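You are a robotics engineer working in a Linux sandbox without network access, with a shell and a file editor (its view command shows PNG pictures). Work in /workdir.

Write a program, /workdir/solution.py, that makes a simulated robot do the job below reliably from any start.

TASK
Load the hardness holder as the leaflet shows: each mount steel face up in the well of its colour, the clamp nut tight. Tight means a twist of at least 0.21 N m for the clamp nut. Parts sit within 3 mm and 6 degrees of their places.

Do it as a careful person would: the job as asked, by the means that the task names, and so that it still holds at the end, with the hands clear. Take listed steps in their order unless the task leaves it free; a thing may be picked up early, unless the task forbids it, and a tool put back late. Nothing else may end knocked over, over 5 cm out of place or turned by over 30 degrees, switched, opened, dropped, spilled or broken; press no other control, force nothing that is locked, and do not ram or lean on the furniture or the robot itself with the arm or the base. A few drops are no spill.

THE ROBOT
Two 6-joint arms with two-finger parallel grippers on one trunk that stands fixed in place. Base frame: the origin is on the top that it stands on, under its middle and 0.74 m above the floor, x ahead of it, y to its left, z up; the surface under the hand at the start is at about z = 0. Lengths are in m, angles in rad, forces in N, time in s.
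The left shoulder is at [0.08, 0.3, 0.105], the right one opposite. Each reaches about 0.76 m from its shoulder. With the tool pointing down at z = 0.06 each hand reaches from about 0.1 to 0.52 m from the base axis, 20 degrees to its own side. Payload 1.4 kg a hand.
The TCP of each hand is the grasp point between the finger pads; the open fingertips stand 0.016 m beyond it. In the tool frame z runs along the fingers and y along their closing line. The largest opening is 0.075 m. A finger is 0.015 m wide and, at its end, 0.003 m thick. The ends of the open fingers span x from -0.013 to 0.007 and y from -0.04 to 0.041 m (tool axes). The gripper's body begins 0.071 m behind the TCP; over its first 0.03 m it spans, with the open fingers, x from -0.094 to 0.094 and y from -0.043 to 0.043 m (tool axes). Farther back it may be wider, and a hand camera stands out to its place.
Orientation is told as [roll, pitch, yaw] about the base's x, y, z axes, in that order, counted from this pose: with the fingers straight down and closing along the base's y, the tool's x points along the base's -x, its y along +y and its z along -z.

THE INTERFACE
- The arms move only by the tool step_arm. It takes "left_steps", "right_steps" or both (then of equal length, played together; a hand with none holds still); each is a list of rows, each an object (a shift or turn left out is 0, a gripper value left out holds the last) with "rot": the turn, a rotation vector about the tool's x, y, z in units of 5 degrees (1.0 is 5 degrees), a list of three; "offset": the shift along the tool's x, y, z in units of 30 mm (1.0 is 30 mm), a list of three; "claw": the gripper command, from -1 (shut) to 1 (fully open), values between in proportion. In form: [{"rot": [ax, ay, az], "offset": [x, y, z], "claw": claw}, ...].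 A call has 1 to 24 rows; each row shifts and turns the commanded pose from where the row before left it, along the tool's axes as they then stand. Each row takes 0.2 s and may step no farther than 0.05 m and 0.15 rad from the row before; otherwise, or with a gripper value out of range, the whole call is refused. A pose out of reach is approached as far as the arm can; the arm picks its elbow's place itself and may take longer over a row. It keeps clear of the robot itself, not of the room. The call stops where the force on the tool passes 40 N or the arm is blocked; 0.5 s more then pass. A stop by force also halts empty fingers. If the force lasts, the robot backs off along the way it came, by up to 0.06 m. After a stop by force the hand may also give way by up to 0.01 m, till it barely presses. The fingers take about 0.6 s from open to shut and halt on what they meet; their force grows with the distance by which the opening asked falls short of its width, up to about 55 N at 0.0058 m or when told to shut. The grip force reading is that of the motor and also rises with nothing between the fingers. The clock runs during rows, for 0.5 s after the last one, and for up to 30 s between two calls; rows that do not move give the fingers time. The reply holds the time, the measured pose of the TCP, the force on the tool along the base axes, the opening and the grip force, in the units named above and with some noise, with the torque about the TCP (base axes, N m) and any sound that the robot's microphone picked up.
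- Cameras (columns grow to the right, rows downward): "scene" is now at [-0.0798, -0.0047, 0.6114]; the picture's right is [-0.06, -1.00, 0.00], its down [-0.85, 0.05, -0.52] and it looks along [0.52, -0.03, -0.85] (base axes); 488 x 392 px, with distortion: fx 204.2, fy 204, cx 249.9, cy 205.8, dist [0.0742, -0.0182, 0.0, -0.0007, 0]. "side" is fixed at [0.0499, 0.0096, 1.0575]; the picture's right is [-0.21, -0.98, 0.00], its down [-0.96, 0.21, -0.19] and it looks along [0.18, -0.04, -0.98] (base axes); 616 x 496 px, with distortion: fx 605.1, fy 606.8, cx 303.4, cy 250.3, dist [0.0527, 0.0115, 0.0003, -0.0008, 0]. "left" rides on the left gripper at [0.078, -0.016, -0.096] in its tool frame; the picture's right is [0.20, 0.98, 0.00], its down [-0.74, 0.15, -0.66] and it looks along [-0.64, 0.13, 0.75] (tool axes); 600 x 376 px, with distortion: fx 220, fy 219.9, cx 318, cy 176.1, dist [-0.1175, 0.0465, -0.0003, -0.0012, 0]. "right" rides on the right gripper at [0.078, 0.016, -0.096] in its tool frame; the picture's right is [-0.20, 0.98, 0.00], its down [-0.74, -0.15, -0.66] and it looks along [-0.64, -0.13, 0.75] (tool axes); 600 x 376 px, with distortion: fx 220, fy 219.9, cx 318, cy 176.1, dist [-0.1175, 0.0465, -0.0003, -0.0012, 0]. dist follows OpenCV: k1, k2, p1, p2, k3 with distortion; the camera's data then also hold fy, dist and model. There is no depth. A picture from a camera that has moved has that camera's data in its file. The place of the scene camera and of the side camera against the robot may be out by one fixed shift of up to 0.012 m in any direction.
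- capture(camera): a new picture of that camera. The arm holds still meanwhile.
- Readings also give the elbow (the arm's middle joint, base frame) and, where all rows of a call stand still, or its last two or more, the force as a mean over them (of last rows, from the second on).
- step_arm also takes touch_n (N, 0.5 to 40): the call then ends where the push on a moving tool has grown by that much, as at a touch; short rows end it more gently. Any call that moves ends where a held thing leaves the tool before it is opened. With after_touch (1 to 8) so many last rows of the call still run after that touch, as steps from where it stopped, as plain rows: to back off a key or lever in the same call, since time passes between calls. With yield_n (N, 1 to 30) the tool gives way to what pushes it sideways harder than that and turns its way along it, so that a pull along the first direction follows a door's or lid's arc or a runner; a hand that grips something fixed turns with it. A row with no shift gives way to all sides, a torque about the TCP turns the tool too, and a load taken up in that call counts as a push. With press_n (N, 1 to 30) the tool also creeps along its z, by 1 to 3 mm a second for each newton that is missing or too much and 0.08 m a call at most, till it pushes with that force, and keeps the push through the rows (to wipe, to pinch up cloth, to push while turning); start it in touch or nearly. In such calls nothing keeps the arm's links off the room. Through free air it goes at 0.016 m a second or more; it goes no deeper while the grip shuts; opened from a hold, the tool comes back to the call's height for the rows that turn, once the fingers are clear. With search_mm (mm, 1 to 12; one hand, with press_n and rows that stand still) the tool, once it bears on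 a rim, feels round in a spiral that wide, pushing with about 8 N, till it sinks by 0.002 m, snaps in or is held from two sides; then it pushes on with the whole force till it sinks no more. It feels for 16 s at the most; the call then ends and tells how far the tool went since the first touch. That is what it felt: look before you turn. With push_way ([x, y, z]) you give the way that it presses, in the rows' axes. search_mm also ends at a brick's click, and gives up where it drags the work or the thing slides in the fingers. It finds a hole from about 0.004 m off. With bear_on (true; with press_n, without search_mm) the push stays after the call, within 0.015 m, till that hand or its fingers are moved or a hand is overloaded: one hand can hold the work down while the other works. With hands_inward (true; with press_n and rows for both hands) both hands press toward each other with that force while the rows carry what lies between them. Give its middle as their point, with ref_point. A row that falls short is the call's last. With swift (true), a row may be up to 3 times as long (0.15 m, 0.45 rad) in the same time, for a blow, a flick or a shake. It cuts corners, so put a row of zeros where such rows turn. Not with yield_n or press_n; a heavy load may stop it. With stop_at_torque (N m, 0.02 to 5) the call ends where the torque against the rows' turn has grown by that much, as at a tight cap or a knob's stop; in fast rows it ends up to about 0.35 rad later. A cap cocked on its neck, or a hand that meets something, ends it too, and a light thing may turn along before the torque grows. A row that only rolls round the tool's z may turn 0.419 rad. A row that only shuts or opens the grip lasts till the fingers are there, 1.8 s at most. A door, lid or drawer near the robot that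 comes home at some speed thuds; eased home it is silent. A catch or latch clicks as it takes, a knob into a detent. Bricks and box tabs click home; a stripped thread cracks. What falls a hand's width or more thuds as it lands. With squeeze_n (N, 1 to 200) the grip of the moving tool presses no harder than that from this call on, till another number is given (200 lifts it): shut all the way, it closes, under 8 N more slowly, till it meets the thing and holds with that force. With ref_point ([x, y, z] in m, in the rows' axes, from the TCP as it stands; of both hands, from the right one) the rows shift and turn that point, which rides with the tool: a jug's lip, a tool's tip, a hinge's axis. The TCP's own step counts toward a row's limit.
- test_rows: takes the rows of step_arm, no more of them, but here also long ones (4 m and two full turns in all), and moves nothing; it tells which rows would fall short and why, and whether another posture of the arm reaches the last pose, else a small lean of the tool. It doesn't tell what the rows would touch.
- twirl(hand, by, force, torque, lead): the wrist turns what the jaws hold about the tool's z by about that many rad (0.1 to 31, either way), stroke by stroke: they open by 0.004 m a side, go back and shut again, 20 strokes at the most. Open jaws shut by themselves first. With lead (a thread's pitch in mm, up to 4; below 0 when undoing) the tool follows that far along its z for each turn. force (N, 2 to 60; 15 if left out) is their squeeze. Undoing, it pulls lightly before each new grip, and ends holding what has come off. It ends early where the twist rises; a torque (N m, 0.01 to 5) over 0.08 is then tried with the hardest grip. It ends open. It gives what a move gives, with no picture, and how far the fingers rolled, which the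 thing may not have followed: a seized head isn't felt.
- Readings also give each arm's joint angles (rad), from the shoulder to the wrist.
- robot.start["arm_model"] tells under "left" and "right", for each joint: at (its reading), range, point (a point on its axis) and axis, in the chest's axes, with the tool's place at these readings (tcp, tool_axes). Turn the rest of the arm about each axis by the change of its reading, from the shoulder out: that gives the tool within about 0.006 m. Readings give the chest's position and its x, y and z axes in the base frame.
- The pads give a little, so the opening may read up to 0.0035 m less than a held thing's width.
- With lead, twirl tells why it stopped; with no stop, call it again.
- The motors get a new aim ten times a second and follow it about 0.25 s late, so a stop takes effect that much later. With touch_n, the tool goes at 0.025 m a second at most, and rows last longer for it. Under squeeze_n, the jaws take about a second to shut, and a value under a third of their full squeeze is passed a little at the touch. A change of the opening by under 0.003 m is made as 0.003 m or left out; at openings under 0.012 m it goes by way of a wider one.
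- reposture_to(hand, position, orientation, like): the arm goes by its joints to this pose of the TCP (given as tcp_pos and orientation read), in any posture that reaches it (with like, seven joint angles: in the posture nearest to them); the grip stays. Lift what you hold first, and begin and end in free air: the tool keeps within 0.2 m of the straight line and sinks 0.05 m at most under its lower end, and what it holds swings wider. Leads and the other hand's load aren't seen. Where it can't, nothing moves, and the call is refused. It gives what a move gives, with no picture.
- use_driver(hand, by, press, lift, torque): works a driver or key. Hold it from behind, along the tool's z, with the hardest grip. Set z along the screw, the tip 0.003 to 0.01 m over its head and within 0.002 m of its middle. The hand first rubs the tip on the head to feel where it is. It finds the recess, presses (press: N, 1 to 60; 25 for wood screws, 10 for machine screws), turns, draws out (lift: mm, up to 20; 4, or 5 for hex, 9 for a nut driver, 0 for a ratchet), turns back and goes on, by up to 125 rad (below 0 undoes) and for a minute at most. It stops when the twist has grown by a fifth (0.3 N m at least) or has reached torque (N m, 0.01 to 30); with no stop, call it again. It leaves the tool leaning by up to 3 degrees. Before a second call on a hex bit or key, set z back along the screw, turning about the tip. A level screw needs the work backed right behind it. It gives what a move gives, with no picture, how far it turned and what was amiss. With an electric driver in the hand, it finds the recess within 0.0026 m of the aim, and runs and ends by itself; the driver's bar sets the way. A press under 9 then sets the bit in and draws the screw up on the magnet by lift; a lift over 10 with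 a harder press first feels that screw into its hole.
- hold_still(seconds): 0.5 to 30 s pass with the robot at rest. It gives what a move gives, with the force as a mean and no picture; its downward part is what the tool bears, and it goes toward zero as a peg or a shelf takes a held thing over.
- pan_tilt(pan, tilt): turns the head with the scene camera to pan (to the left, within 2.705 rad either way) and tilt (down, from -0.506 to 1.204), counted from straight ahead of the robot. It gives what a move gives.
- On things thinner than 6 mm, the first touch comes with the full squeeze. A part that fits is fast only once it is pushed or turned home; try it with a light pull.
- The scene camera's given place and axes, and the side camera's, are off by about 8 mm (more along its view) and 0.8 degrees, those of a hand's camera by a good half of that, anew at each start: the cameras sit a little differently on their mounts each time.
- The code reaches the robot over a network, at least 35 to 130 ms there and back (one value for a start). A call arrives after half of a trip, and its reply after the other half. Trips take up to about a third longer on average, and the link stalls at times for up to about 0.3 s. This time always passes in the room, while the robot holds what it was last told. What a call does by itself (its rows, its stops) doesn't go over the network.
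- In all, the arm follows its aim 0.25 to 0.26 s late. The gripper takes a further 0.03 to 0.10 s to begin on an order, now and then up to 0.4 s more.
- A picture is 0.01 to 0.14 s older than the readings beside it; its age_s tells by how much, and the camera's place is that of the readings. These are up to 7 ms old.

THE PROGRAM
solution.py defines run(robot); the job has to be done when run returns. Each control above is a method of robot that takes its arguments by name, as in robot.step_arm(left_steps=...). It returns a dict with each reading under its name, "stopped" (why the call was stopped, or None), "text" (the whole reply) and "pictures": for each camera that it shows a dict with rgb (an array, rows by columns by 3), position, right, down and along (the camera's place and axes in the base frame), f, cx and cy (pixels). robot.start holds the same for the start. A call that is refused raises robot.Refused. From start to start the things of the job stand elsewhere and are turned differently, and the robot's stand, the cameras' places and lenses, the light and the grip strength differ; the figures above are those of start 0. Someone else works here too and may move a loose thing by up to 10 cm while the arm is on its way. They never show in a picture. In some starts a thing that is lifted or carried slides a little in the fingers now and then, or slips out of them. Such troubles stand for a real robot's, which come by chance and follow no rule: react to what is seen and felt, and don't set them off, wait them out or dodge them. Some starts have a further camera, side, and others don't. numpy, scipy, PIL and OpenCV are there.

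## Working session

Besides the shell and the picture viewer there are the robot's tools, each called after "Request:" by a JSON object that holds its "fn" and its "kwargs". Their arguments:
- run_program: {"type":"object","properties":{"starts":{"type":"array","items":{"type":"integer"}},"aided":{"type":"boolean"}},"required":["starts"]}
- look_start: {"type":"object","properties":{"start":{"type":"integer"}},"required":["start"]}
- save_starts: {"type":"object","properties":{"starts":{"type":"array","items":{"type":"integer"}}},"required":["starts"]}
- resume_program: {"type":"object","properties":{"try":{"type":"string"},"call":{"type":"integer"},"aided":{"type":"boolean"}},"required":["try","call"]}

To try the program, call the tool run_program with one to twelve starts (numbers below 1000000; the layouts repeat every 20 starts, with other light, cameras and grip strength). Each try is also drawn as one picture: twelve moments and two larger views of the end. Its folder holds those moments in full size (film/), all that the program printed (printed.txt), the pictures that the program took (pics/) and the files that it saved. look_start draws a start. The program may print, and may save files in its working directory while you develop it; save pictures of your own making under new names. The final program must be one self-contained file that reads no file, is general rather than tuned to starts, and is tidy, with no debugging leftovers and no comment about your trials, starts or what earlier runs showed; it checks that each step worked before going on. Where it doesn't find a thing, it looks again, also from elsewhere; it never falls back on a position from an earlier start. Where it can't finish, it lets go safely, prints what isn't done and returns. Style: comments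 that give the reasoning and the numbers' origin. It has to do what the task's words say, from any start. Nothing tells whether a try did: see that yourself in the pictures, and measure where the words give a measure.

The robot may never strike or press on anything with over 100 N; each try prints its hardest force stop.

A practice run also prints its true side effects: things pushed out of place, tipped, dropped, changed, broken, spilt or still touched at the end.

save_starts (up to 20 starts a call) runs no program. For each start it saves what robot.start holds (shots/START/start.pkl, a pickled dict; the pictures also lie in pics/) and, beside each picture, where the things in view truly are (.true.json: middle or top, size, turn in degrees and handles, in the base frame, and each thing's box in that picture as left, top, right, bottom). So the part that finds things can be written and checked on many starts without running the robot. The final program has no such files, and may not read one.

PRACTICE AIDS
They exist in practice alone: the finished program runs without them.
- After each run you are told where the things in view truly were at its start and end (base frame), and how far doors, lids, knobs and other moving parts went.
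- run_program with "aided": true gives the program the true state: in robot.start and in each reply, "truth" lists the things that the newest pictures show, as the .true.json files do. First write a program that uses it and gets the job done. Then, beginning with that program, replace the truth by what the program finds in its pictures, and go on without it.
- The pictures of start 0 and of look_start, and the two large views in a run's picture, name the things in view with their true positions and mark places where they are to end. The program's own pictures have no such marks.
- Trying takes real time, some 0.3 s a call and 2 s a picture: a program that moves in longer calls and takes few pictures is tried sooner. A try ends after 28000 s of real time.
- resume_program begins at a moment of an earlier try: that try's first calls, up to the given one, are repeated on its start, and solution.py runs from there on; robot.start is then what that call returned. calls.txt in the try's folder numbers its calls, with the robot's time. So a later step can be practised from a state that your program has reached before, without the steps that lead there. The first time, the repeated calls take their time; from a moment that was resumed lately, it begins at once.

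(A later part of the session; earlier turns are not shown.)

```bash
cd /workdir && cat src/d_arm.py
```

```text
# ------------------------------------------------------------------------------------------------
# An arm that knows where its fingers truly are
# ------------------------------------------------------------------------------------------------

WIDEST = .075
PINCH = np.array([0, 0, .011])      # the spot on the pads that is to meet a part
# The right hand's camera as specified (columns: right, down, along); the left is its mirror image.
CAMERA_PLACE = np.array([.078, .016, -.096])
CAMERA_AXES = np.array([[-.2030, .9792, 0], [-.7386, -.1530, -.6566], [-.6429, -.1332, .7543]]).T
# Corners of the two fingers, as x, y outwards from the pad, z. In order: tip, two kinks and root
# of the outer front edge; both ends of the back edge; both ends of the inner front edge.
FINGERS = 1e-3 * np.array([
    [[6.5, 2.4, 14.6], [6.7, 7.3, -13.7], [6.7, 24.7, -55.5], [8.4, 23.6, -62.1],
     [-10.3, -.3, 8.3], [-48., 1.4, -41.6], [6.3, -.7, 11.8], [6.1, 3.5, -62.1]],
    [[6.6, 2.5, 14.6], [6.6, 7.4, -13.2], [6.2, 23.2, -50.2], [4.7, 24.8, -62.9],
     [-6.9, -.1, 12.], [-51.3, 2.2, -38.1], [4.5, .4, 15.], [5.5, 4.5, -62.]]])
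# The finger's cross-sections for clearance, as z, back x, thickness.
FINGER_SECTIONS = 1e-3 * np.array([[15, -5, 3], [8, -10, 4], [0, -16, 5], [-14, -27, 7.5],
                                   [-28, -38, 14], [-42, -49, 20], [-60, -52, 25]])
# The hand as balls (x, y, z, radius), sized to agree with what test_rows calls meeting the body.
HAND_BALLS = np.array([[0, .03, 0, .011], [0, -.03, 0, .011], [-.02, .04, -.05, .026],
                       [-.02, -.04, -.05, .026], [-.038, .029, -.085, .058],
                       [-.038, -.029, -.085, .058], [.07, 0, -.11, .033], [-.044, 0, -.166, .035],
                       [-.044, 0, -.24, .055]])

# A joint stays behind its aim by about this much (rad) when moving up or down; refined as it moves.
JOINT_LAG = 1e-3 * np.array([[7, 20, 21, 24, 19, 15], [-7, -24, -21, -25, -19, -15]])
BACKLASH = .0022
# The unknowns of an arm's error model and their spread: joint zeros, sag per load at joints 2 to 5,
# shift of the base, shift and turn of the tool, and a rest that changes from posture to posture.
ZEROS, SAG, BASE, TOOL, TOOL_TURN, REST = (
    slice(*ends) for ends in itertools.pairwise((0, 6, 10, 13, 16, 19, 25)))
ERROR_SPREAD = 1e-3 * np.array([20, 25, 25, 50, 50, 50, 1.5, 3, 8, 8, 10, 10, 5, 1, 1, 1, 5, 5, 5,
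                                2, 3, 3, 6, 6, 6])
USUAL_SAG = 1e-3 * np.array([1, 3, 12, 12])


class Interrupted(Exception):
    """A move ended early, so the step that it belonged to has to begin again."""


def gripper_points(gap):
    """Points on the fingers, and on the body and the camera behind them, in the tool's frame."""
    fingers = [(x, side * (gap / 2 + out), z) for z, back, thick in FINGER_SECTIONS
               for side in (1, -1) for x, out in ((.007, 0), (.007, thick), (back, 0),
                                                  (back / 2, thick / 2))]
    body = [(x, y, z) for x, wide in ((-.094, .043), (-.045, .062), (0, .062), (.045, .043),
                                      (.094, .043))
            for y in (-wide, 0, wide) for z in (-.071, -.11)]
    return np.array(fingers), np.array(body)


def as_rows(p, R):
    """The rows of step_arm that lead through these poses."""
    shifts = apply(transposed(R[:-1]), p[1:] - p[:-1]) / .03
    turns = rotation_vector(transposed(R[:-1]) @ R[1:]) / np.radians(5)
    return [{'offset': shift.tolist(), 'rot': rot.tolist()} for shift, rot in zip(shifts, turns)]


class Arm:
    """One arm with its gripper and camera. Postures q are joint readings; poses are true ones."""

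    def __init__(self, robot, hand, world, origin, heading):
        self.robot, self.hand, self.world, self.side = robot, hand, world, SIDE[hand]
        self.shoulder = np.array([.06, .3 * self.side, .105])    # in the robot's frame
        self.heading, self.foot = heading.T, heading.T @ (self.shoulder - origin)
        self.lag, self.play, self.q = JOINT_LAG.copy(), np.zeros(6), None
        self.read(robot.start)
        self.aim, self.in_step = self.q.copy(), True    # the commanded posture, and if it is sure
        self.barred = []                    # postures that the robot has refused
        self.held = self.grip = None        # the part in the fingers and its pose in the tool
        self.anchored = False
        # The readings are nearly right in the start posture, whatever the joints' zeros are.
        tip, _, places, axes = chain(self.q)
        spread = np.diag(ERROR_SPREAD)
        spread[BASE, ZEROS] = -self.heading @ np.cross(axes, tip - places).T * ERROR_SPREAD[ZEROS]
        self.errors, self.covariance = np.zeros(len(spread)), spread @ spread.T
        self.errors[SAG] = USUAL_SAG
        self.errors[BASE] = self.heading @ tip + self.foot - self.pose()[0]
        self.q_seen = self.q
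        mirror = np.diag([1, -self.side, 1])
        self.camera_place = mirror @ CAMERA_PLACE
        self.camera_axes = Rotation.from_matrix(
            mirror @ CAMERA_AXES @ np.diag([-self.side, 1, 1])).as_matrix()
        # A picture tells where the tool was read when it was taken, through the nominal mount.
        view, (tip, R) = View(robot.start['pictures'][hand]), chain(self.q)[:2]
        self.nominal = (self.camera_place, view.R.T @ R,
                        view.p - R @ self.camera_place - tip - self.shoulder)

    # -- the error model --

    def read(self, reply):
        def reading(name):
            return np.array(reply[self.hand + '_' + name], float)

        self.note(reading('tcp_pos'),
                  Rotation.from_euler('xyz', reading('orientation')).as_matrix() @ DOWN)
        self.gap, self.reply = float(reading('finger_gap')), reply
        self.force, self.torque = reading('contact_force'), reading('torque')

    def note(self, p, R):
        """Take in a reading of the tool's pose, given in the robot's frame."""
        q = inverse(p - self.shoulder, R)[0]
        if self.q is not None:
            self.play = np.clip(self.play + (q - self.q) / BACKLASH, -1, 1)
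        self.q = q

    def offsets(self, errors, torques, play):
        """True joint angles less their readings."""
        return (errors[ZEROS] + errors[REST] + np.r_[0, errors[SAG], 0] * torques
                - BACKLASH * play)

    def pose(self, q=None, errors=None, torques=None):
        """The tool's true pose, now or in other postures."""
        q, play = (self.q, self.play) if q is None else (q, 0)
        errors = self.errors if errors is None else errors
        torques = gravity_torques(q) if torques is None else torques
        p, R = chain(q + self.offsets(errors, torques, play))[:2]
        return ((p + R @ errors[TOOL]) @ self.heading.T + self.foot + errors[BASE],
                self.heading @ R @ rotation(errors[TOOL_TURN]))

    def solve(self, p, R):
        """Postures for true tool poses, and how far (about rad) each keeps from the limits."""
        R = self.heading.T @ R @ rotation(-self.errors[TOOL_TURN])
        p = (p - self.foot - self.errors[BASE]) @ self.heading - R @ self.errors[TOOL]
        q, spare = inverse(p, R)
        q = q - self.offsets(self.errors, gravity_torques(q), 0)
        return q, np.minimum(joint_margin(q), 20 * (spare - .006))

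    # -- seeing --

    def finger_corners(self):
        return (FINGERS + [0, self.gap / 2, 0]) * [[[1, -self.side, 1]], [[1, self.side, 1]]]

    def calibrate_camera(self, picture):
        """Find how the camera sits on the gripper, from the outline of the open fingers."""
        view = View(picture)
        edges = np.vstack([line(corners[a], corners[b], count, ends=ends)
                           for corners in self.finger_corners()
                           for a, b, count, ends in ((1, 0, 8, (.05, .9)), (2, 1, 10, (.1, .9)),
                                                     (3, 2, 3, (.2, .8)), (4, 5, 14, (.05, .9)),
                                                     (6, 4, 3, (.15, .85)))])
        view.p, view.R = self.camera_place, self.camera_axes
        # The mount is off by up to 12 mm, which is many pixels so near: try all shifts first.
        shifts = np.array(list(itertools.product(np.arange(-.014, .0141, .002), repeat=3)))
        pixels, normals = view.project(edges[:, :3] - shifts[:, None]), view.normals(edges)[1]
        soft = cv2.GaussianBlur(view.image, (0, 0), 1.2)
        slope = np.linalg.norm(view.sample(pixels + normals, soft)
                               - view.sample(pixels - normals, soft), axis=-1)
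        shift = shifts[(slope / (slope + 12)).mean(1).argmax()]

        def model(z):
            view.p = self.camera_place + .005 * z[:3]
            view.R = self.camera_axes @ rotation(.005 * z[3:])
            return edges

        Fit(view, model, 6, (4, 3, 2, 2), start=np.r_[shift / .005, 0, 0, 0])
        self.camera_place, self.camera_axes = view.p, view.R

    def mask_gripper(self, view):
        view.p, view.R = self.camera_place, self.camera_axes
        for corners in self.finger_corners():
            back_root = corners[5] * [1, 1, 0] + [0, 0, -.07]
            for faces in (corners[[0, 1, 4, 5, 6, 7]], [*corners[[1, 2, 3, 5, 7]], back_root]):
                outline = cv2.convexHull(view.project(np.array(faces)).round().astype(np.int32))
                cv2.fillConvexPoly(view.mask, outline, 1)
        view.mask[int(view.project(np.array([-.05, 0, -.045]))[1]):] = 1
        view.mask = cv2.dilate(view.mask, np.ones((7, 7)))

    def look(self):
        """Take a picture, and let holder and board in it correct the arm's error model."""
        view = View(self.robot.capture(camera=self.hand)['pictures'][self.hand])
        place, axes, shift = self.nominal
        self.note(view.p - view.R @ axes @ place - shift, view.R @ axes)
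        self.mask_gripper(view)
        # The rest error is forgotten over a move of about 0.3 rad, and a little at every picture.
        fade = np.ones(len(self.errors))
        fade[REST] = .9 * np.exp(-np.linalg.norm(self.q - self.q_seen) / .3)
        self.errors, self.q_seen = self.errors * fade, self.q
        self.covariance = (self.covariance * np.outer(fade, fade)
                           + np.diag((1 - fade ** 2 + 1e-5) * ERROR_SPREAD ** 2))
        spread, torques = np.linalg.cholesky(self.covariance), gravity_torques(self.q)

        def place_camera(z):
            p, R = self.pose(errors=self.errors + spread @ z, torques=torques)
            view.p, view.R = p + R @ self.camera_place, R @ self.camera_axes

        def model(z):
            place_camera(z)
            return edges

        def usable(points):
            near = np.linalg.norm(points - view.p, axis=1) < .5
            hidden = self.world.hidden(view.p, points)
            if cover.seated:
                hidden &= (points[:, 2] < COVER_SEAT - .001) | self.world.hidden(view.p, points, [cover])
            return view.shows(points) & near & ~hidden

        start, reaches = np.zeros(len(spread)), (5, 3, 2, 2)
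        place_camera(start)
        self.carry_along()
        edges, cover = fixture_edges(view.p), self.world.cover
        if cover.seated:        # it hides the rings, but stud and pins hold it to about 0.5 mm
            edges = np.vstack([edges, moved(outline(cover, cover.R.T @ (view.p - cover.p)),
                                            cover.p, cover.R)])
        if not self.anchored:
            start, reaches = self.first_guess(view, place_camera), (8, 6, 4, 3, 2, 2)
        fit = Fit(view, model, len(spread), reaches, usable, start)
        view.trusted = fit.support > .45 and fit.used > (30 if self.anchored else 200)
        view.fit = fit  #D
        if view.trusted:
            self.errors = self.errors + spread @ fit.z
            self.covariance = spread @ np.linalg.solve(fit.information, spread.T)
            self.anchored = True
        place_camera(np.zeros(len(spread)))
        self.carry_along()
        return view

    def first_guess(self, view, place_camera):
        """At first the camera may be off by 7 degrees: start from the pattern of the rings."""
        middles = find_rings(view, (-.16, -.16), (.16, .16), np.radians(range(-12, 13, 3)), 3)[0]
        pixels = view.project(middles)
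        pattern = np.array([WELLS[name] for name in BRIGHT_RINGS])

        def miss(z):
            place_camera(z)
            return (view.project(pattern) - pixels).ravel() / 2     # good to about 2 px

        z = np.zeros(len(self.errors))
        for _ in range(5):
            now = miss(z)
            J = np.stack([(miss(z + 1e-3 * e) - now) * 1e3 for e in np.eye(len(z))], 1)
            z = z - np.linalg.solve(J.T @ J + np.eye(len(z)), J.T @ now + z)
        return z

    def carry_along(self):
        if self.held:
            p, R = self.pose()
            self.held.p, self.held.R = p + R @ self.grip[0], R @ self.grip[1]

    def let_slip(self):
        """The held part has gone; it is best looked for under where it was last."""
        self.world.last_seen, self.held = self.held.p, self.held.forget()

    # -- moving --

    def rows_to(self, aim, stride):
        """Rows that take the commanded pose to this posture, straight in the joints."""
        for count in itertools.count(1):
            rows = as_rows(*chain(np.linspace(self.aim, aim, count + 1))[:2])
            if all(.03 * np.linalg.norm(row['offset']) < stride
                   and np.radians(5) * np.linalg.norm(row['rot']) < .145 for row in rows):
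                self.aim = aim
                return rows

    def send(self, rows, gap=None, **options):
        if gap is not None:
            rows = [dict(row, claw=float(np.clip(2 * gap / WIDEST - 1, -1, 1))) for row in rows]
        for first in range(0, len(rows), 24):
            reply = self.robot.step_arm(**{self.hand + '_steps': rows[first:first + 24]}, **options)
            self.read(reply)
            self.carry_along()
            if self.held and self.gap < 2 * self.held.radius - .008:
                self.let_slip()
                self.aim, self.in_step = self.q, False
                raise Interrupted('a part has slipped out of the fingers')
            if reply['stopped'] or 'out of reach' in reply['text']:
                self.aim, self.in_step = self.q, False
                if not reply['stopped']:
                    self.barred.append(self.q)
                raise Interrupted(reply['stopped'] or 'out of reach')

    def follow(self, postures, stride=.035, gap=None, free=True, rest=2):
        """Go through these postures, leading each joint by what friction will hold it back.

        `stride` is the longest row, which sets the speed. In `free` air the lags are learnt anew.
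        """
        rows, q, lead = [], self.q, self.aim - self.q
        travelled = np.zeros(6)
        for posture in postures:
            step = posture - q
            moving = np.abs(step) > .0012
            new_lead = np.where(moving, np.where(step > 0, self.lag[0], self.lag[1]), lead)
            # Wind the joints up first, so that they all set off together.
            if np.abs(new_lead - lead).max() > .01:
                rows += self.rows_to(q + lead + .9 * (new_lead - lead), .045)
            q, lead = np.where(moving, posture, q), new_lead
            travelled = np.where(moving, step + travelled * (travelled * step > 0), travelled)
            rows += self.rows_to(q + lead, stride)
        self.send(rows + [{}] * rest, gap)
        if free:
            for j in np.flatnonzero(np.abs(travelled) > .003):
                way = int(travelled[j] < 0)
                seen = np.clip(self.aim[j] - self.q[j] - JOINT_LAG[way, j], -.02, .02)
                self.lag[way, j] += .6 * (JOINT_LAG[way, j] + seen - self.lag[way, j])

    def glide(self, p, R, **options):
        """Move the tool to a pose near by, along a straight line."""
        p0, R0 = self.pose()
        count = 1 + int(np.linalg.norm(p - p0) / .03)
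        turned = rotation_vector(R0.T @ R)
        shares = np.arange(1, count + 1) / count
        q = self.solve(p0 + shares[:, None] * (p - p0),
                       R0 @ Rotation.from_rotvec(shares[:, None] * turned).as_matrix())[0]
        self.follow(self.past_backlash(q), **options)

    def past_backlash(self, q):
        """The readings at which the links truly stand as in these postures, coming from here."""
        q = q + BACKLASH * np.clip((q - self.q) / BACKLASH + self.play, -1, 1)
        return np.clip(q, JOINT_LOW, JOINT_HIGH)

    def set_fingers(self, gap, **options):
        self.send([{}] * 3, gap, **options)

    def own_clearance(self, q):
        """Roughly how far postures keep the hand from the robot, which refuses to touch itself."""
        p, R, places, _ = chain(q)
        balls = p[..., None, :] + HAND_BALLS[:, :3] @ transposed(R) + self.shoulder
        other = self.shoulder * [1, -1, 1]
        rods = [(self.shoulder * [1, 1, 0], self.shoulder, .044), (other - UP, other + UP, .06),
                (places[..., 1:2, :] + self.shoulder, places[..., 2:3, :] + self.shoulder, .038),
                ([-.03, 0, 0], [-.03, 0, .055], .065), ([-.03, 0, 0], [-.1, 0, .6], .05)]
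        clear = np.inf
        for a, b, radius in rods:
            along, offset = np.subtract(b, a), balls - a
            share = np.clip((offset * along).sum(-1) / (along ** 2).sum(-1), 0, 1)
            clear = np.minimum(clear, np.linalg.norm(offset - share[..., None] * along, axis=-1)
                               - radius - HAND_BALLS[:, 3])
        clear = clear.min(-1)
        for barred in self.barred:
            clear = np.minimum(clear, .12 * np.linalg.norm(q - barred, axis=-1) - .026)
        return clear

    def clearances(self, q, gap, but=(), load=None):
        """For postures, the room of: the fingers, the rest of the hand, both over the cloth.

        `load` gives further points that ride with the tool, and `but` names parts to leave out.
        """
        p, R = self.pose(q)
        fingers, body = gripper_points(gap)
        if load is not None:
            body = np.vstack([body, load])
        fingers, body = (p[..., None, :] + points @ transposed(R) for points in (fingers, body))
        return (self.world.clearance(fingers, but).min(-1), self.world.clearance(body, but).min(-1),
                np.minimum(over_clutter(fingers).min(-1), over_clutter(body).min(-1)))

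    def allows(self, postures):
        """Ask the robot about a way that comes near its own body."""
        way = np.vstack([self.aim, postures])
        samples = np.vstack([np.linspace(a, b, 24 // len(postures) + 1)[1:]
                             for a, b in zip(way, way[1:])])
        if self.own_clearance(samples).min() > .04:
            return True
        rows = as_rows(*chain(np.vstack([self.aim, samples]))[:2])
        return 'fall short' not in self.robot.test_rows(**{self.hand + '_steps': rows})['text']

    def resync(self):
        """After a stop the commanded pose is unknown. Naming one outright settles it again."""
        p, R = self.pose()
        aim = np.clip(self.solve(p + .005 * UP, R)[0], JOINT_LOW, JOINT_HIGH)
        p, R = chain(aim)[:2]
        self.read(self.robot.reposture_to(
            hand=self.hand, position=list(p + self.shoulder),
            orientation=list(Rotation.from_matrix(R @ DOWN).as_euler('xyz')),
            like=list(self.reply[self.hand + '_joint angles'])))
        self.aim, self.in_step = aim, True

    def load(self):
        """Points on the rim of the held part, in the tool's frame."""
        if not self.held:
            return None
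        rims = [circle([0, 0, z - height / 2], radius, 8 if radius < .02 else 24)
                for z, radius, height in self.held.solids]
        return moved(np.vstack(rims), *self.grip)[:, :3]

    def travel(self, *descent, gap=None, beyond=()):
        """Go up, across at the lowest height that is clear, and down through the given postures.

        The robot has to allow the postures `beyond` as well, which are to follow.
        """
        p, R = self.pose(np.array([self.q, descent[0]]))
        load, wide = self.load(), max(self.gap, gap or 0)
        hand = np.vstack([*gripper_points(wide)] + ([load] if self.held else []))
        bottom = (p[:, None] + hand @ transposed(R))[..., 2].min(1)
        ways = []
        # 55 mm passes over a standing pin even where nobody knew of one. Swinging out by way of a
        # wider circle keeps the turning hand off the arm's own foot.
        for out, level in itertools.product((0, .06, .12), (.055, .075, .095, .12, .15, .18)):
            lifted = p + np.maximum(level - bottom, 0)[:, None] * UP
            start, end = self.solve(lifted, R)[0]
            wider = self.solve(lifted + out * unit((p - self.foot) * [1, 1, 0]), R)[0]
            way = np.clip([start, *wider[:2 * (out > 0)], end], JOINT_LOW, JOINT_HIGH)
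            samples = np.vstack([np.linspace(a, b, 14) for a, b in zip(way, way[1:])])
            fingers, rest, clutter = self.clearances(samples, wide, [self.held], load)
            clear = np.min([fingers, rest, clutter + .02, self.own_clearance(samples)], 0)
            # The ends are given, so their want of room counts only by its share of the way.
            cramped = np.maximum(.025 - clear, 0)
            ways.append((cramped.max() + cramped.mean() + .03 * level + .03 * out, way))
            if not cramped.any():
                break
        for _, way in sorted(ways, key=lambda entry: entry[0])[:6]:
            if self.allows([*way, *descent, *beyond]):
                return self.follow([*way, *descent], stride=.03 if self.held else .045, gap=gap)
        self.barred.append([*descent, *beyond][-1])
        raise Interrupted('the robot would meet itself')
```

```bash
cd /workdir && cat src/b_vision.py src/e_track.py src/f_find.py
```

```text
# ------------------------------------------------------------------------------------------------
# Fitting known edges to pictures
# ------------------------------------------------------------------------------------------------
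# An edge model is an array of rows: point (3), tangent (3), and the colour step (3) that is met on
# crossing from the tangent's left to its right as the camera sees it. A step of zero means "any".

ANY = (0, 0, 0)


def arc(centre, radius, angles, step=ANY):
    c, s = np.cos(angles), np.sin(angles)
    return np.c_[centre + radius * np.c_[c, s, 0 * c], -s, c, 0 * c, np.tile(step, (len(c), 1))]


def circle(centre, radius, count, step=ANY):
    return arc(centre, radius, np.arange(count) * 2 * np.pi / count, step)


def line(a, b, count, step=ANY, ends=(.05, .95)):
    along = np.subtract(b, a)
    return np.c_[a + np.linspace(*ends, count)[:, None] * along,
                 np.tile([*unit(along), *step], (count, 1))]


def moved(edges, p, R):
    return np.c_[edges[:, :3] @ R.T + p, edges[:, 3:6] @ R.T, edges[:, 6:]]


class View:
    """A picture with its lens, its camera's pose (p, R) and a mask of what the gripper hides."""

    def __init__(self, picture):
        self.image = cv2.GaussianBlur(picture['rgb'].astype(np.float32), (0, 0), .7)
        self.size = np.array(self.image.shape[1::-1])
        self.focal = np.array([picture['f'], picture.get('fy', picture['f'])], float)
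        self.centre = np.array([picture['cx'], picture['cy']], float)
        self.dist = np.array(picture.get('dist', np.zeros(5)), float)
        self.p = np.array(picture['position'], float)
        axes = np.array([picture['right'], picture['down'], picture['along']]).T
        self.R = Rotation.from_matrix(axes).as_matrix()
        self.mask = np.zeros(self.image.shape[:2], np.uint8)

    def project(self, points):
        local = (points - self.p) @ self.R
        xy = np.clip(local[..., :2] / np.maximum(local[..., 2:], 1e-3), -3, 3)
        x, y = xy[..., 0], xy[..., 1]
        k1, k2, p1, p2, k3 = self.dist
        r2 = x * x + y * y
        radial = 1 + r2 * (k1 + r2 * (k2 + r2 * k3))
        return self.centre + self.focal * np.stack(
            [x * radial + 2 * p1 * x * y + p2 * (r2 + 2 * x * x),
             y * radial + p1 * (r2 + 2 * y * y) + 2 * p2 * x * y], -1)

    def sample(self, pixels, image=None):
        pixels = np.clip(pixels, -9, 9999).astype(np.float32)
        return cv2.remap(self.image if image is None else image, pixels[..., 0], pixels[..., 1],
                         cv2.INTER_LINEAR, borderMode=cv2.BORDER_REPLICATE)

    def shows(self, points, border=3):
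        """Which points lie in the picture and not behind the gripper."""
        pixels = self.project(points)
        inside = ((pixels > border) & (pixels < self.size - 1 - border)).all(-1)
        inside &= (points - self.p) @ self.R[:, 2] > .02
        column, row = np.moveaxis(np.clip(pixels + .5, 0, self.size - 1).astype(int), -1, 0)
        return inside & (self.mask[row, column] == 0)

    def normals(self, edges):
        pixels = self.project(edges[:, :3])
        along = unit(self.project(edges[:, :3] + 1e-4 * edges[:, 3:6]) - pixels)
        return pixels, np.c_[-along[:, 1], along[:, 0]]

    def plan_view(self, low, high, z, pitch):
        """The picture redrawn on the level plane z: the grid's points and their colours."""
        x, y = np.meshgrid(*[np.arange(a, b, pitch) for a, b in zip(low, high)], indexing='ij')
        points = np.stack([x, y, np.full(x.shape, z)], -1)
        return points, self.sample(self.project(points))

    def find_edges(self, pixels, normals, steps, reach):
        """Offset (px) along each normal to the likeliest edge within reach, and its strength."""
        offsets = np.arange(-reach - 1, reach + 1.01, .5)
        strips = self.sample(pixels[:, None] + offsets[:, None] * normals[:, None])
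        change = strips[:, 2:] - strips[:, :-2]
        slope = np.where(steps.any(1)[:, None], np.einsum('ijk,ik->ij', change, unit(steps)),
                         np.linalg.norm(change, axis=2))
        before, here, after = slope[:, :-2], slope[:, 1:-1], slope[:, 2:]
        offsets = offsets[2:-2]
        merit = ((here >= before) & (here > after) & (here > 0)) * np.sqrt(np.abs(here)) \
            * np.exp(-.5 * (offsets / reach) ** 2)
        best = np.arange(len(pixels)), merit.argmax(1)
        a, b, c = before[best], here[best], after[best]
        peak = offsets[best[1]] + .25 * np.clip((a - c) / (a - 2 * b + c - 1e-6), -1, 1)
        return peak, np.where(merit.max(1) > 0, b, 0)


class Fit:
    """Robust Gauss-Newton fit of an edge model to a picture.

    model(z) gives the edges for parameters z, which are scaled to a unit normal prior; it may move
    the view's camera as well. usable(points) tells which points can be seen. The search narrows
    through the given reaches (px). Afterwards `support` is the share of usable points that lie on
    an edge, and the camera stands where model(self.z) puts it.
    """

    def __init__(self, view, model, count, reaches, usable=None, start=None):
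        self.z = np.zeros(count) if start is None else start
        self.information, self.support, self.used = np.eye(count), 0., 0
        for reach in reaches:
            edges = model(self.z)
            seen = (usable or view.shows)(edges[:, :3])
            self.used, self.in_view = seen.sum(), seen.mean()
            if self.used < 6:
                self.support = 0.
                return
            pixels, normals = view.normals(edges[seen])
            offset, strength = view.find_edges(pixels, normals, edges[seen, 6:], reach)
            J = np.stack([((view.project(model(self.z + 1e-3 * e)[seen, :3]) - pixels)
                           * normals).sum(1) * 1e3 for e in np.eye(count)], 1)
            # Picture grain makes steps of up to about 3 grey levels a pixel; 10 is a clear edge.
            trust = (strength > 3) * strength ** 2 / (strength ** 2 + 100)
            change = np.zeros(count)
            for scale in reach * np.array([.6, .4, .25, .25]):
                miss = offset - J @ change
                weight = trust / (1 + (miss / scale) ** 2) ** 2
                self.information = J.T @ (J * weight[:, None]) + np.eye(count)
                change += np.linalg.solve(self.information,
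                                          J.T @ (weight * miss) - change - self.z)
            self.z = self.z + change
            self.support = np.mean(np.exp(-.5 * ((offset - J @ change) / .8) ** 2)
                                   * np.clip((strength - 2) / 5, 0, 1))
        model(self.z)


# ------------------------------------------------------------------------------------------------
# Measuring a part in a picture
# ------------------------------------------------------------------------------------------------

SHIFTS = np.mgrid[-5:6, -5:6, 0:1].reshape(3, -1).T * .0016


def outline(part, eye):
    """The part's visible edges in its own frame, for an eye given in that frame."""
    middle, radius, height = part.solids[0]
    eye, half = eye - middle * UP, height / 2
    bearing, aside = np.arctan2(eye[1], eye[0]), np.hypot(eye[0], eye[1])
    # The side faces the eye within `spread` of its bearing.
    spread = np.arccos(min(radius / max(aside, 1e-6), 1))
    count = 12 if radius < .01 else 28
    edges = []
    if part.kind == 'cover':
        top = middle + half
        far = bearing + np.pi + np.linspace(-1.4, 1.4, 40)
        near = bearing + np.linspace(-1.4, 1.4, 10)
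        edges = [arc([0, 0, top], COVER_RADIUS, far),
                 arc([0, 0, middle - half], COVER_RADIUS, far[::2] - np.pi),
                 arc([0, 0, part.height / 2], BORE, near)]
        edges += [arc(well * [1, 1, 0] + top * UP, WINDOW, near) for well in WELLS.values()]
        edges += [circle([x, 0, top], PIN_HOLE, 16) for x in (-PIN_CIRCLE, PIN_CIRCLE)]
        return np.vstack(edges)
    for end in (1, -1):
        # The rims are chamfered by 0.5 mm.
        centre, rim = [0, 0, end * (half - .0002)], radius - .0001
        if end * eye[2] > half:
            edges.append(circle(centre, rim, count))
        else:
            edges.append(arc(centre, rim, bearing + spread * np.linspace(-.9, .9, count // 2)))
    # Seen from along the axis, the sides shrink to nothing.
    sides = int(height * aside / np.linalg.norm(eye) / .0025)
    for angle in (bearing - spread, bearing + spread)[:2 * (sides > 1)]:
        foot = radius * np.array([np.cos(angle), np.sin(angle), 0])
        edges.append(line(foot - half * UP, foot + half * UP, sides, ends=(.12, .88)))
    return moved(np.vstack(edges), middle * UP, np.eye(3))


def refit(view, world, part, pose, shifts, turns, reaches=(4, 3, 2, 2)):
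    """Fit the part near a pose. It may move by about these shifts (m) and turns (rad)."""
    p, R = pose
    shifts, turns = np.reshape(shifts, (-1, 3)), np.reshape(turns, (-1, 3))
    edges = outline(part, R.T @ (view.p - p))

    def pose_at(z):
        return p + z[:len(shifts)] @ shifts, rotation(z[len(shifts):] @ turns) @ R

    # So small a move hardly changes what is hidden.
    free = ~world.hidden(view.p, moved(edges, p, R)[:, :3], [part])
    fit = Fit(view, lambda z: moved(edges, *pose_at(z)), len(shifts) + len(turns), reaches,
              lambda points: view.shows(points) & free)
    fit.p, fit.R = pose_at(fit.z)
    return fit


def best_shift(view, part, p, R, shifts):
    """Try the outline at all these shifts: the best merit (0 to 1) and the place that has it."""
    edges = moved(outline(part, R.T @ (view.p - p)), p, R)
    edges = edges[view.shows(edges[:, :3])]
    if len(edges) < 12:
        return 0., p
    pixels, normals = view.normals(edges)
    pixels = pixels + (view.project(p + shifts) - view.project(p))[:, None]
    step = normals * max(1, .001 * view.focal[0] / np.linalg.norm(p - view.p))
    across, along = (np.linalg.norm(view.sample(pixels + way) - view.sample(pixels - way), axis=-1)
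                     for way in (step, step[:, ::-1] * [-1, 1]))
    merit = ((across - along) / (across + 20)).mean(1)
    return merit.max(), p + shifts[merit.argmax()]


def facing(view, p, R):
    """The part's axes, turned over if need be so that z is the end that faces the camera."""
    return R if (view.p - p) @ R[:, 2] > 0 else R @ DOWN


def face_marks(view, part, p, R):
    """Read the end face z of a part: is there a mount's steel on it, or a bore?

    The steel is a bolt cut lengthwise: a T, 19 mm long, with a head of 17 by 5 mm and a shank 9 mm
    wide. Gives the shares of the face's colour variance that a T and that a bore explain, and the
    axes turned so that x runs from the T's head to its end. None if the face is not in view.
    """
    grid = np.mgrid[-.0125:.0126:.0005, -.0125:.0126:.0005].reshape(2, -1).T
    grid = grid[np.linalg.norm(grid, axis=1) < .0128]
    points = p + np.c_[grid, np.full(len(grid), part.height / 2)] @ R.T
    seen = view.shows(points)
    if seen.mean() < .7 or unit(view.p - p) @ R[:, 2] < .3:
        return None
    grid, colours = grid[seen], view.sample(view.project(points[seen])[None])[0]
    colours = colours - colours.mean(0)
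    angles = np.radians(np.arange(360))
    along = np.outer(np.cos(angles), grid[:, 0]) + np.outer(np.sin(angles), grid[:, 1])
    across = np.abs(np.outer(np.cos(angles), grid[:, 1]) - np.outer(np.sin(angles), grid[:, 0]))
    depth = np.maximum(np.minimum(.0095 - np.abs(along), .0045 - across),
                       np.minimum(.0025 - np.abs(along + .007), .0085 - across))
    shape = np.tanh(np.vstack([depth, .005 - np.linalg.norm(grid, axis=1)]) / .0008)
    shape = unit(shape - shape.mean(1, keepdims=True))
    # A floor of 2 grey levels keeps the grain of a plain face from counting as a pattern.
    share = ((shape @ colours) ** 2).sum(1) / ((colours ** 2).sum() + 4 * colours.size)
    return share[:-1].max(), share[-1], R @ turn(2, angles[share[:-1].argmax()])


def adopt(view, part, p, R):
    """Take over a measured pose. An outline tells nothing of spin or ends, so these are kept."""
    if part.kind != 'cover' and part.p is not None:
        axis = part.R.T @ R[:, 2]
        R = part.R @ tipped_to(axis if axis[2] > 0 else -axis)
    part.p, part.R = p, R if part.kind == 'mount' or R[2, 2] > -.5 else R @ DOWN
    marks = face_marks(view, part, p, facing(view, p, R)) if part.kind == 'mount' else None
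    # The steel is a mirror: what it reflects can spoil its shape, so only clear readings count.
    if marks and marks[0] > (.6 if part.steel == 'seen' else .4):
        part.R, part.steel = marks[2], 'seen'


def measure_grip(view, arm):
    """Measure how the held part sits in the fingers. False if its outline is not to be found."""
    part, (p, R) = arm.held, arm.pose()

    def fitted(start):
        # The pads fix the part sideways, but it may slide on them and swivel between them.
        return refit(view, arm.world, part, start, np.diag([.001, .0007, .001]) @ R.T,
                     np.diag([.01, .03, .03 * (part.kind == 'cover')]) @ R.T)

    fit = fitted((part.p, part.R))
    if fit.support < .6:
        pivot = p + R @ PINCH
        swivels = [rotation(angle * R[:, 1]) for angle in np.arange(-.5, .51, .1)]
        starts = [best_shift(view, part, pivot + swivel @ (part.p - pivot), swivel @ part.R,
                             SHIFTS[:, [0, 2, 1]] @ R.T) + (swivel @ part.R,) for swivel in swivels]
        slid = fitted(max(starts, key=lambda start: start[0])[1:])
        fit = slid if slid.support > fit.support + .15 else fit
    arm.last_fit = fit  #D
    if fit.support < .35:
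        return False
    adopt(view, part, fit.p, fit.R)
    arm.grip = R.T @ (part.p - p), R.T @ part.R
    return True


# ------------------------------------------------------------------------------------------------
# Finding parts
# ------------------------------------------------------------------------------------------------

# Each colour's range of hue (degrees), and the way in log RGB that it differs from board and table.
HUES = {'green': (125, 165), 'blue': (200, 235), 'red': (-12, 12), 'yellow': (41, 62),
        'brass': (29, 58)}
STANDS_OUT = {'green': (-1, 1, 0), 'blue': (-1, 0, 1), 'red': (1, -1, 0), 'yellow': (.5, .5, -1),
              'brass': (.5, .5, -1), 'white': (0, .5, .5), 'black': (-.5, -.5, 0)}
# Where parts can be, as a box: the board and 12 cm around it, but not behind the leaflet's foot.
BENCH = (-.21, -.45, .19, .45)


def has_colour(colours, name):
    """How well (0 to 1) colours have a part's hue, or its want of one. Glare pales them a lot."""
    hsv = cv2.cvtColor(colours.reshape(1, -1, 3), cv2.COLOR_RGB2HSV).reshape(colours.shape)
    hue, saturation = hsv[..., 0], hsv[..., 1]
    if name not in HUES:
        return np.clip((.36 - saturation) / .1, 0, 1)
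    low, high = HUES[name]
    beyond = np.abs(wrap(hue - (low + high) / 2, 360)) - (high - low) / 2
    return np.clip(1 - beyond / 5, 0, 1) * np.clip((saturation - .12) / .1, 0, 1)


def standing_out(colours, name):
    return np.log(colours + 8) @ np.float32(STANDS_OUT[name])


def blobs(view, part, count=4):
    """Places where a patch of the part's size and colour stands out on most sides."""
    pitch, (_, radius, height) = .002, part.solids[0]
    points, image = view.plan_view(BENCH[:2], BENCH[2:], BOARD[4] + .7 * height, pitch)
    seen = view.shows(points) & (np.linalg.norm(points - view.p, axis=-1) < .42)
    image = cv2.GaussianBlur(image, (0, 0), 1)
    level, own = standing_out(image, part.colour), has_colour(image, part.colour)
    total = sides = 0
    for way in circle([0, 0, 0], 1 / pitch, 16)[:, :2]:
        inner, outer = (tuple(np.round(way * r).astype(int)) for r in (radius - .004, radius + .008))
        both = np.roll(seen, inner, (0, 1)) & np.roll(seen, outer, (0, 1))
        contrast = np.roll(level, inner, (0, 1)) - np.roll(level, outer, (0, 1))
        total = total + both * np.roll(own, inner, (0, 1)) * np.clip(contrast / .25, -1, 1)
        sides = sides + both
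    merit = cv2.GaussianBlur(total / np.maximum(sides, 12), (0, 0), 1.5)
    peaks = (merit == cv2.dilate(merit, np.ones((11, 11)))) & (merit > .35)
    return points[peaks][merit[peaks].argsort()[::-1][:count]]


def resting_poses(view, part, spot):
    """The poses in which the part could rest on the line of sight to a spot, with their odds."""
    headings = np.radians(np.arange(0, 360, 20))
    if part.kind == 'cover':
        attitudes = turn(2, np.radians(np.arange(0, 180, 5)))
    else:
        leans = (.4, .6, np.pi / 2) if part.kind != 'pin' else (1.3, np.pi / 2)
        attitudes = [np.eye(3)] + [turn(2, heading) @ turn(1, lean) for lean in leans
                                   for heading in headings]
    stand = STANDS[2]
    p = view.p + (spot - view.p) * (stand[3] + part.height / 2 - view.p[2]) / (spot[2] - view.p[2])
    if part.kind == 'washer' and np.linalg.norm(p[:2] - stand[:2]) < .015:
        yield p, np.eye(3), 1.
        return
    for R, level in itertools.product(attitudes, (0, BOARD[4], PLATE[4], FLOOR)):
        p = view.p + (spot - view.p) * (level + part.rise(R) - view.p[2]) / (spot[2] - view.p[2])
        # What is under the part and at its two ends; the place is still unsure by some mm.
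        reach = np.hypot(part.radius, part.height / 2) * unit(R[:, 2] * [1, 1, 0])
        under = ground(p + .007 * np.array([[1, 1, 0], [-1, 1, 0], [1, -1, 0], [-1, -1, 0]]))
        if level == FLOOR:
            if R[2, 2] == 1 and part.kind == 'mount' and any(
                    np.linalg.norm((p - well)[:2]) < .007 for well in WELLS.values()):
                yield p, R, 1.
        elif R[2, 2] == 1:
            if level == under.max():
                yield p, R, 1.
        elif R[2, 2] < .01:
            if level in under:
                yield p, R, .9
        elif level == ground(p + reach):
            # A part leans only on something: mostly a step, seldom cloth or another part.
            yield p, R, .95 if ground(p - reach) > level else .75


def match(view, world, part, spot):
    """The resting pose near a spot whose outline fits the picture best, as a Fit, or None."""
    tries = []
    for p, R, odds in resting_poses(view, part, spot):
        merit, p = best_shift(view, part, p, R, SHIFTS)
        tries.append((odds * merit, p, R, odds))
    tries.sort(key=lambda entry: -entry[0])
    fits = []
    for _, p, R, odds in tries[:2] + [entry for entry in tries[2:] if entry[2][2, 2] == 1][:1]:
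        turns = np.diag([.02, .02, .05]) if part.kind == 'cover' else .1 * np.eye(3) * (odds < 1)
        for reaches in ((3, 2), (2, 2)):
            fit = refit(view, world, part, (p, R), np.diag([.002, .002, .0003 + .001 * (odds < 1)]),
                        turns[turns.any(1)], reaches)
            p, R = fit.p, fit.R
        fit.score = odds * fit.support * min(fit.in_view / .7, 1)
        fits.append(fit)
    return max(fits, key=lambda fit: fit.score, default=None)


def likeness(view, world, part, p, R):
    """How well (0 to 1) what is seen there suits the part, all round its outline and on its face."""
    middle, radius, height = part.solids[0]
    rims = moved(np.vstack([circle([0, 0, middle + end * height / 2], radius, 40)
                            for end in (1, -1)]), p, R)[:, :3]
    hull = cv2.convexHull(view.project(rims).astype(np.float32), returnPoints=False).ravel()
    hull = rims[np.r_[hull, hull[0]]]
    run = np.r_[0, np.linalg.norm(np.diff(view.project(hull), axis=0), axis=1).cumsum()]
    points = np.stack([np.interp(np.arange(32) / 32 * run[-1], run, c) for c in hull.T], 1)
    # The colours 2 px, or 1.3 mm if that is more, to either side of the silhouette.
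    pixels = view.project(points)
    out = unit(np.roll(pixels, -1, 0) - np.roll(pixels, 1, 0))[:, ::-1] * [1, -1]
    step = out * max(2, .0013 * view.focal[0] / np.linalg.norm(p - view.p))
    inner, outer = view.sample(pixels + np.array([-step, step]))
    seen = view.shows(points) & ~world.hidden(view.p, points, [part])
    contrast = standing_out(inner, part.colour) - standing_out(outer, part.colour)
    suits = (seen * has_colour(inner, part.colour) * np.clip(contrast / .12, 0, 1)).sum() \
        / max(seen.sum(), 20)
    # Black mount and nut, and yellow mount and washer, differ mainly in what is on their faces.
    if part.kind in ('mount', 'washer', 'nut'):
        marks = face_marks(view, part, p, facing(view, p, R))
        lead = (marks[0] - marks[1]) * (1 if part.kind == 'mount' else -1) if marks else 0
        suits *= np.clip(.9 + lead, .4, 1)
    return suits


def sight(view, world, part, spot):
    """Match the part near a spot and score the result, from 0 to 1. None if nothing fits."""
    fit = match(view, world, part, spot)
    if fit:
        fit.score *= likeness(view, world, part, fit.p, fit.R)
        fit.view, fit.like = view, (part.kind, part.colour)
    return fit


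def in_plain_view(view, world, part):
    """Whether the part could not be missed in this picture, if it is where it is thought to be."""
    _, radius, height = part.solids[0]
    rim = circle(part.p + height / 4 * UP, radius, 12)[:, :3]
    return (np.linalg.norm(part.p - view.p) < .36 and unit(view.p - part.p)[2] > .55
            and (view.shows(rim, 8) & ~world.hidden(view.p, rim, [part])).mean() > .8)


def accounted_for(world, fit):
    """Whether a sighting is only another, known part seen again, or was found to be nothing."""
    beyond = fit.p + .03 * unit(fit.p - fit.view.p)
    for part in world.parts:
        for middle, radius, height in part.solids if part.p is not None else ():
            if behind_cylinder(fit.view.p, beyond[None], part.p + middle * part.R[:, 2],
                               part.R[:, 2], radius + .003, height + .004)[0]:
                return True
    return any(like == fit.like and np.linalg.norm(fit.p - p) < .012 for like, p in world.mirages)


def assign(world, sightings, least):
    """Give the sightings that score at least so much to the missing parts, the best first."""
    for fit in sorted(sightings, key=lambda fit: -fit.score):
        for part in world.missing():
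            if fit.score >= least and fit.like == (part.kind, part.colour) \
                    and not accounted_for(world, fit):
                adopt(fit.view, part, fit.p, fit.R)
                part.quality = 0.


def observe(view, world, parts):
    """Measure these parts anew where the picture shows them; forget those that are gone.

    Gives the sightings of whatever parts are then missing. The clear ones are taken at once.
    """
    for part in parts:
        if part.p is None or not in_plain_view(view, world, part):
            continue
        fit = sight(view, world, part, part.p)
        score = fit.score if fit else 0.
        quality = score * (1 if view.trusted else .8) / np.linalg.norm(part.p - view.p)
        if score > .4:
            part.doubts = 0
            if quality > part.quality:
                adopt(view, part, fit.p, fit.R)
                part.quality = quality
        elif score < .25:
            # Glare can hide a part from one place, but hardly from two.
            part.doubts += 1
            if part.doubts > 1:
                part.forget()
    sightings = []
    for part in {(part.kind, part.colour): part for part in world.missing()}.values():
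        for fit in filter(None, (sight(view, world, part, spot) for spot in blobs(view, part))):
            # The plate is full of round things in the parts' colours, and parts seldom lie on it.
            fit.score *= .55 if inside(PLATE, fit.p) else 1
            sightings.append(fit)
    assign(world, sightings, .7)
    return sightings
```

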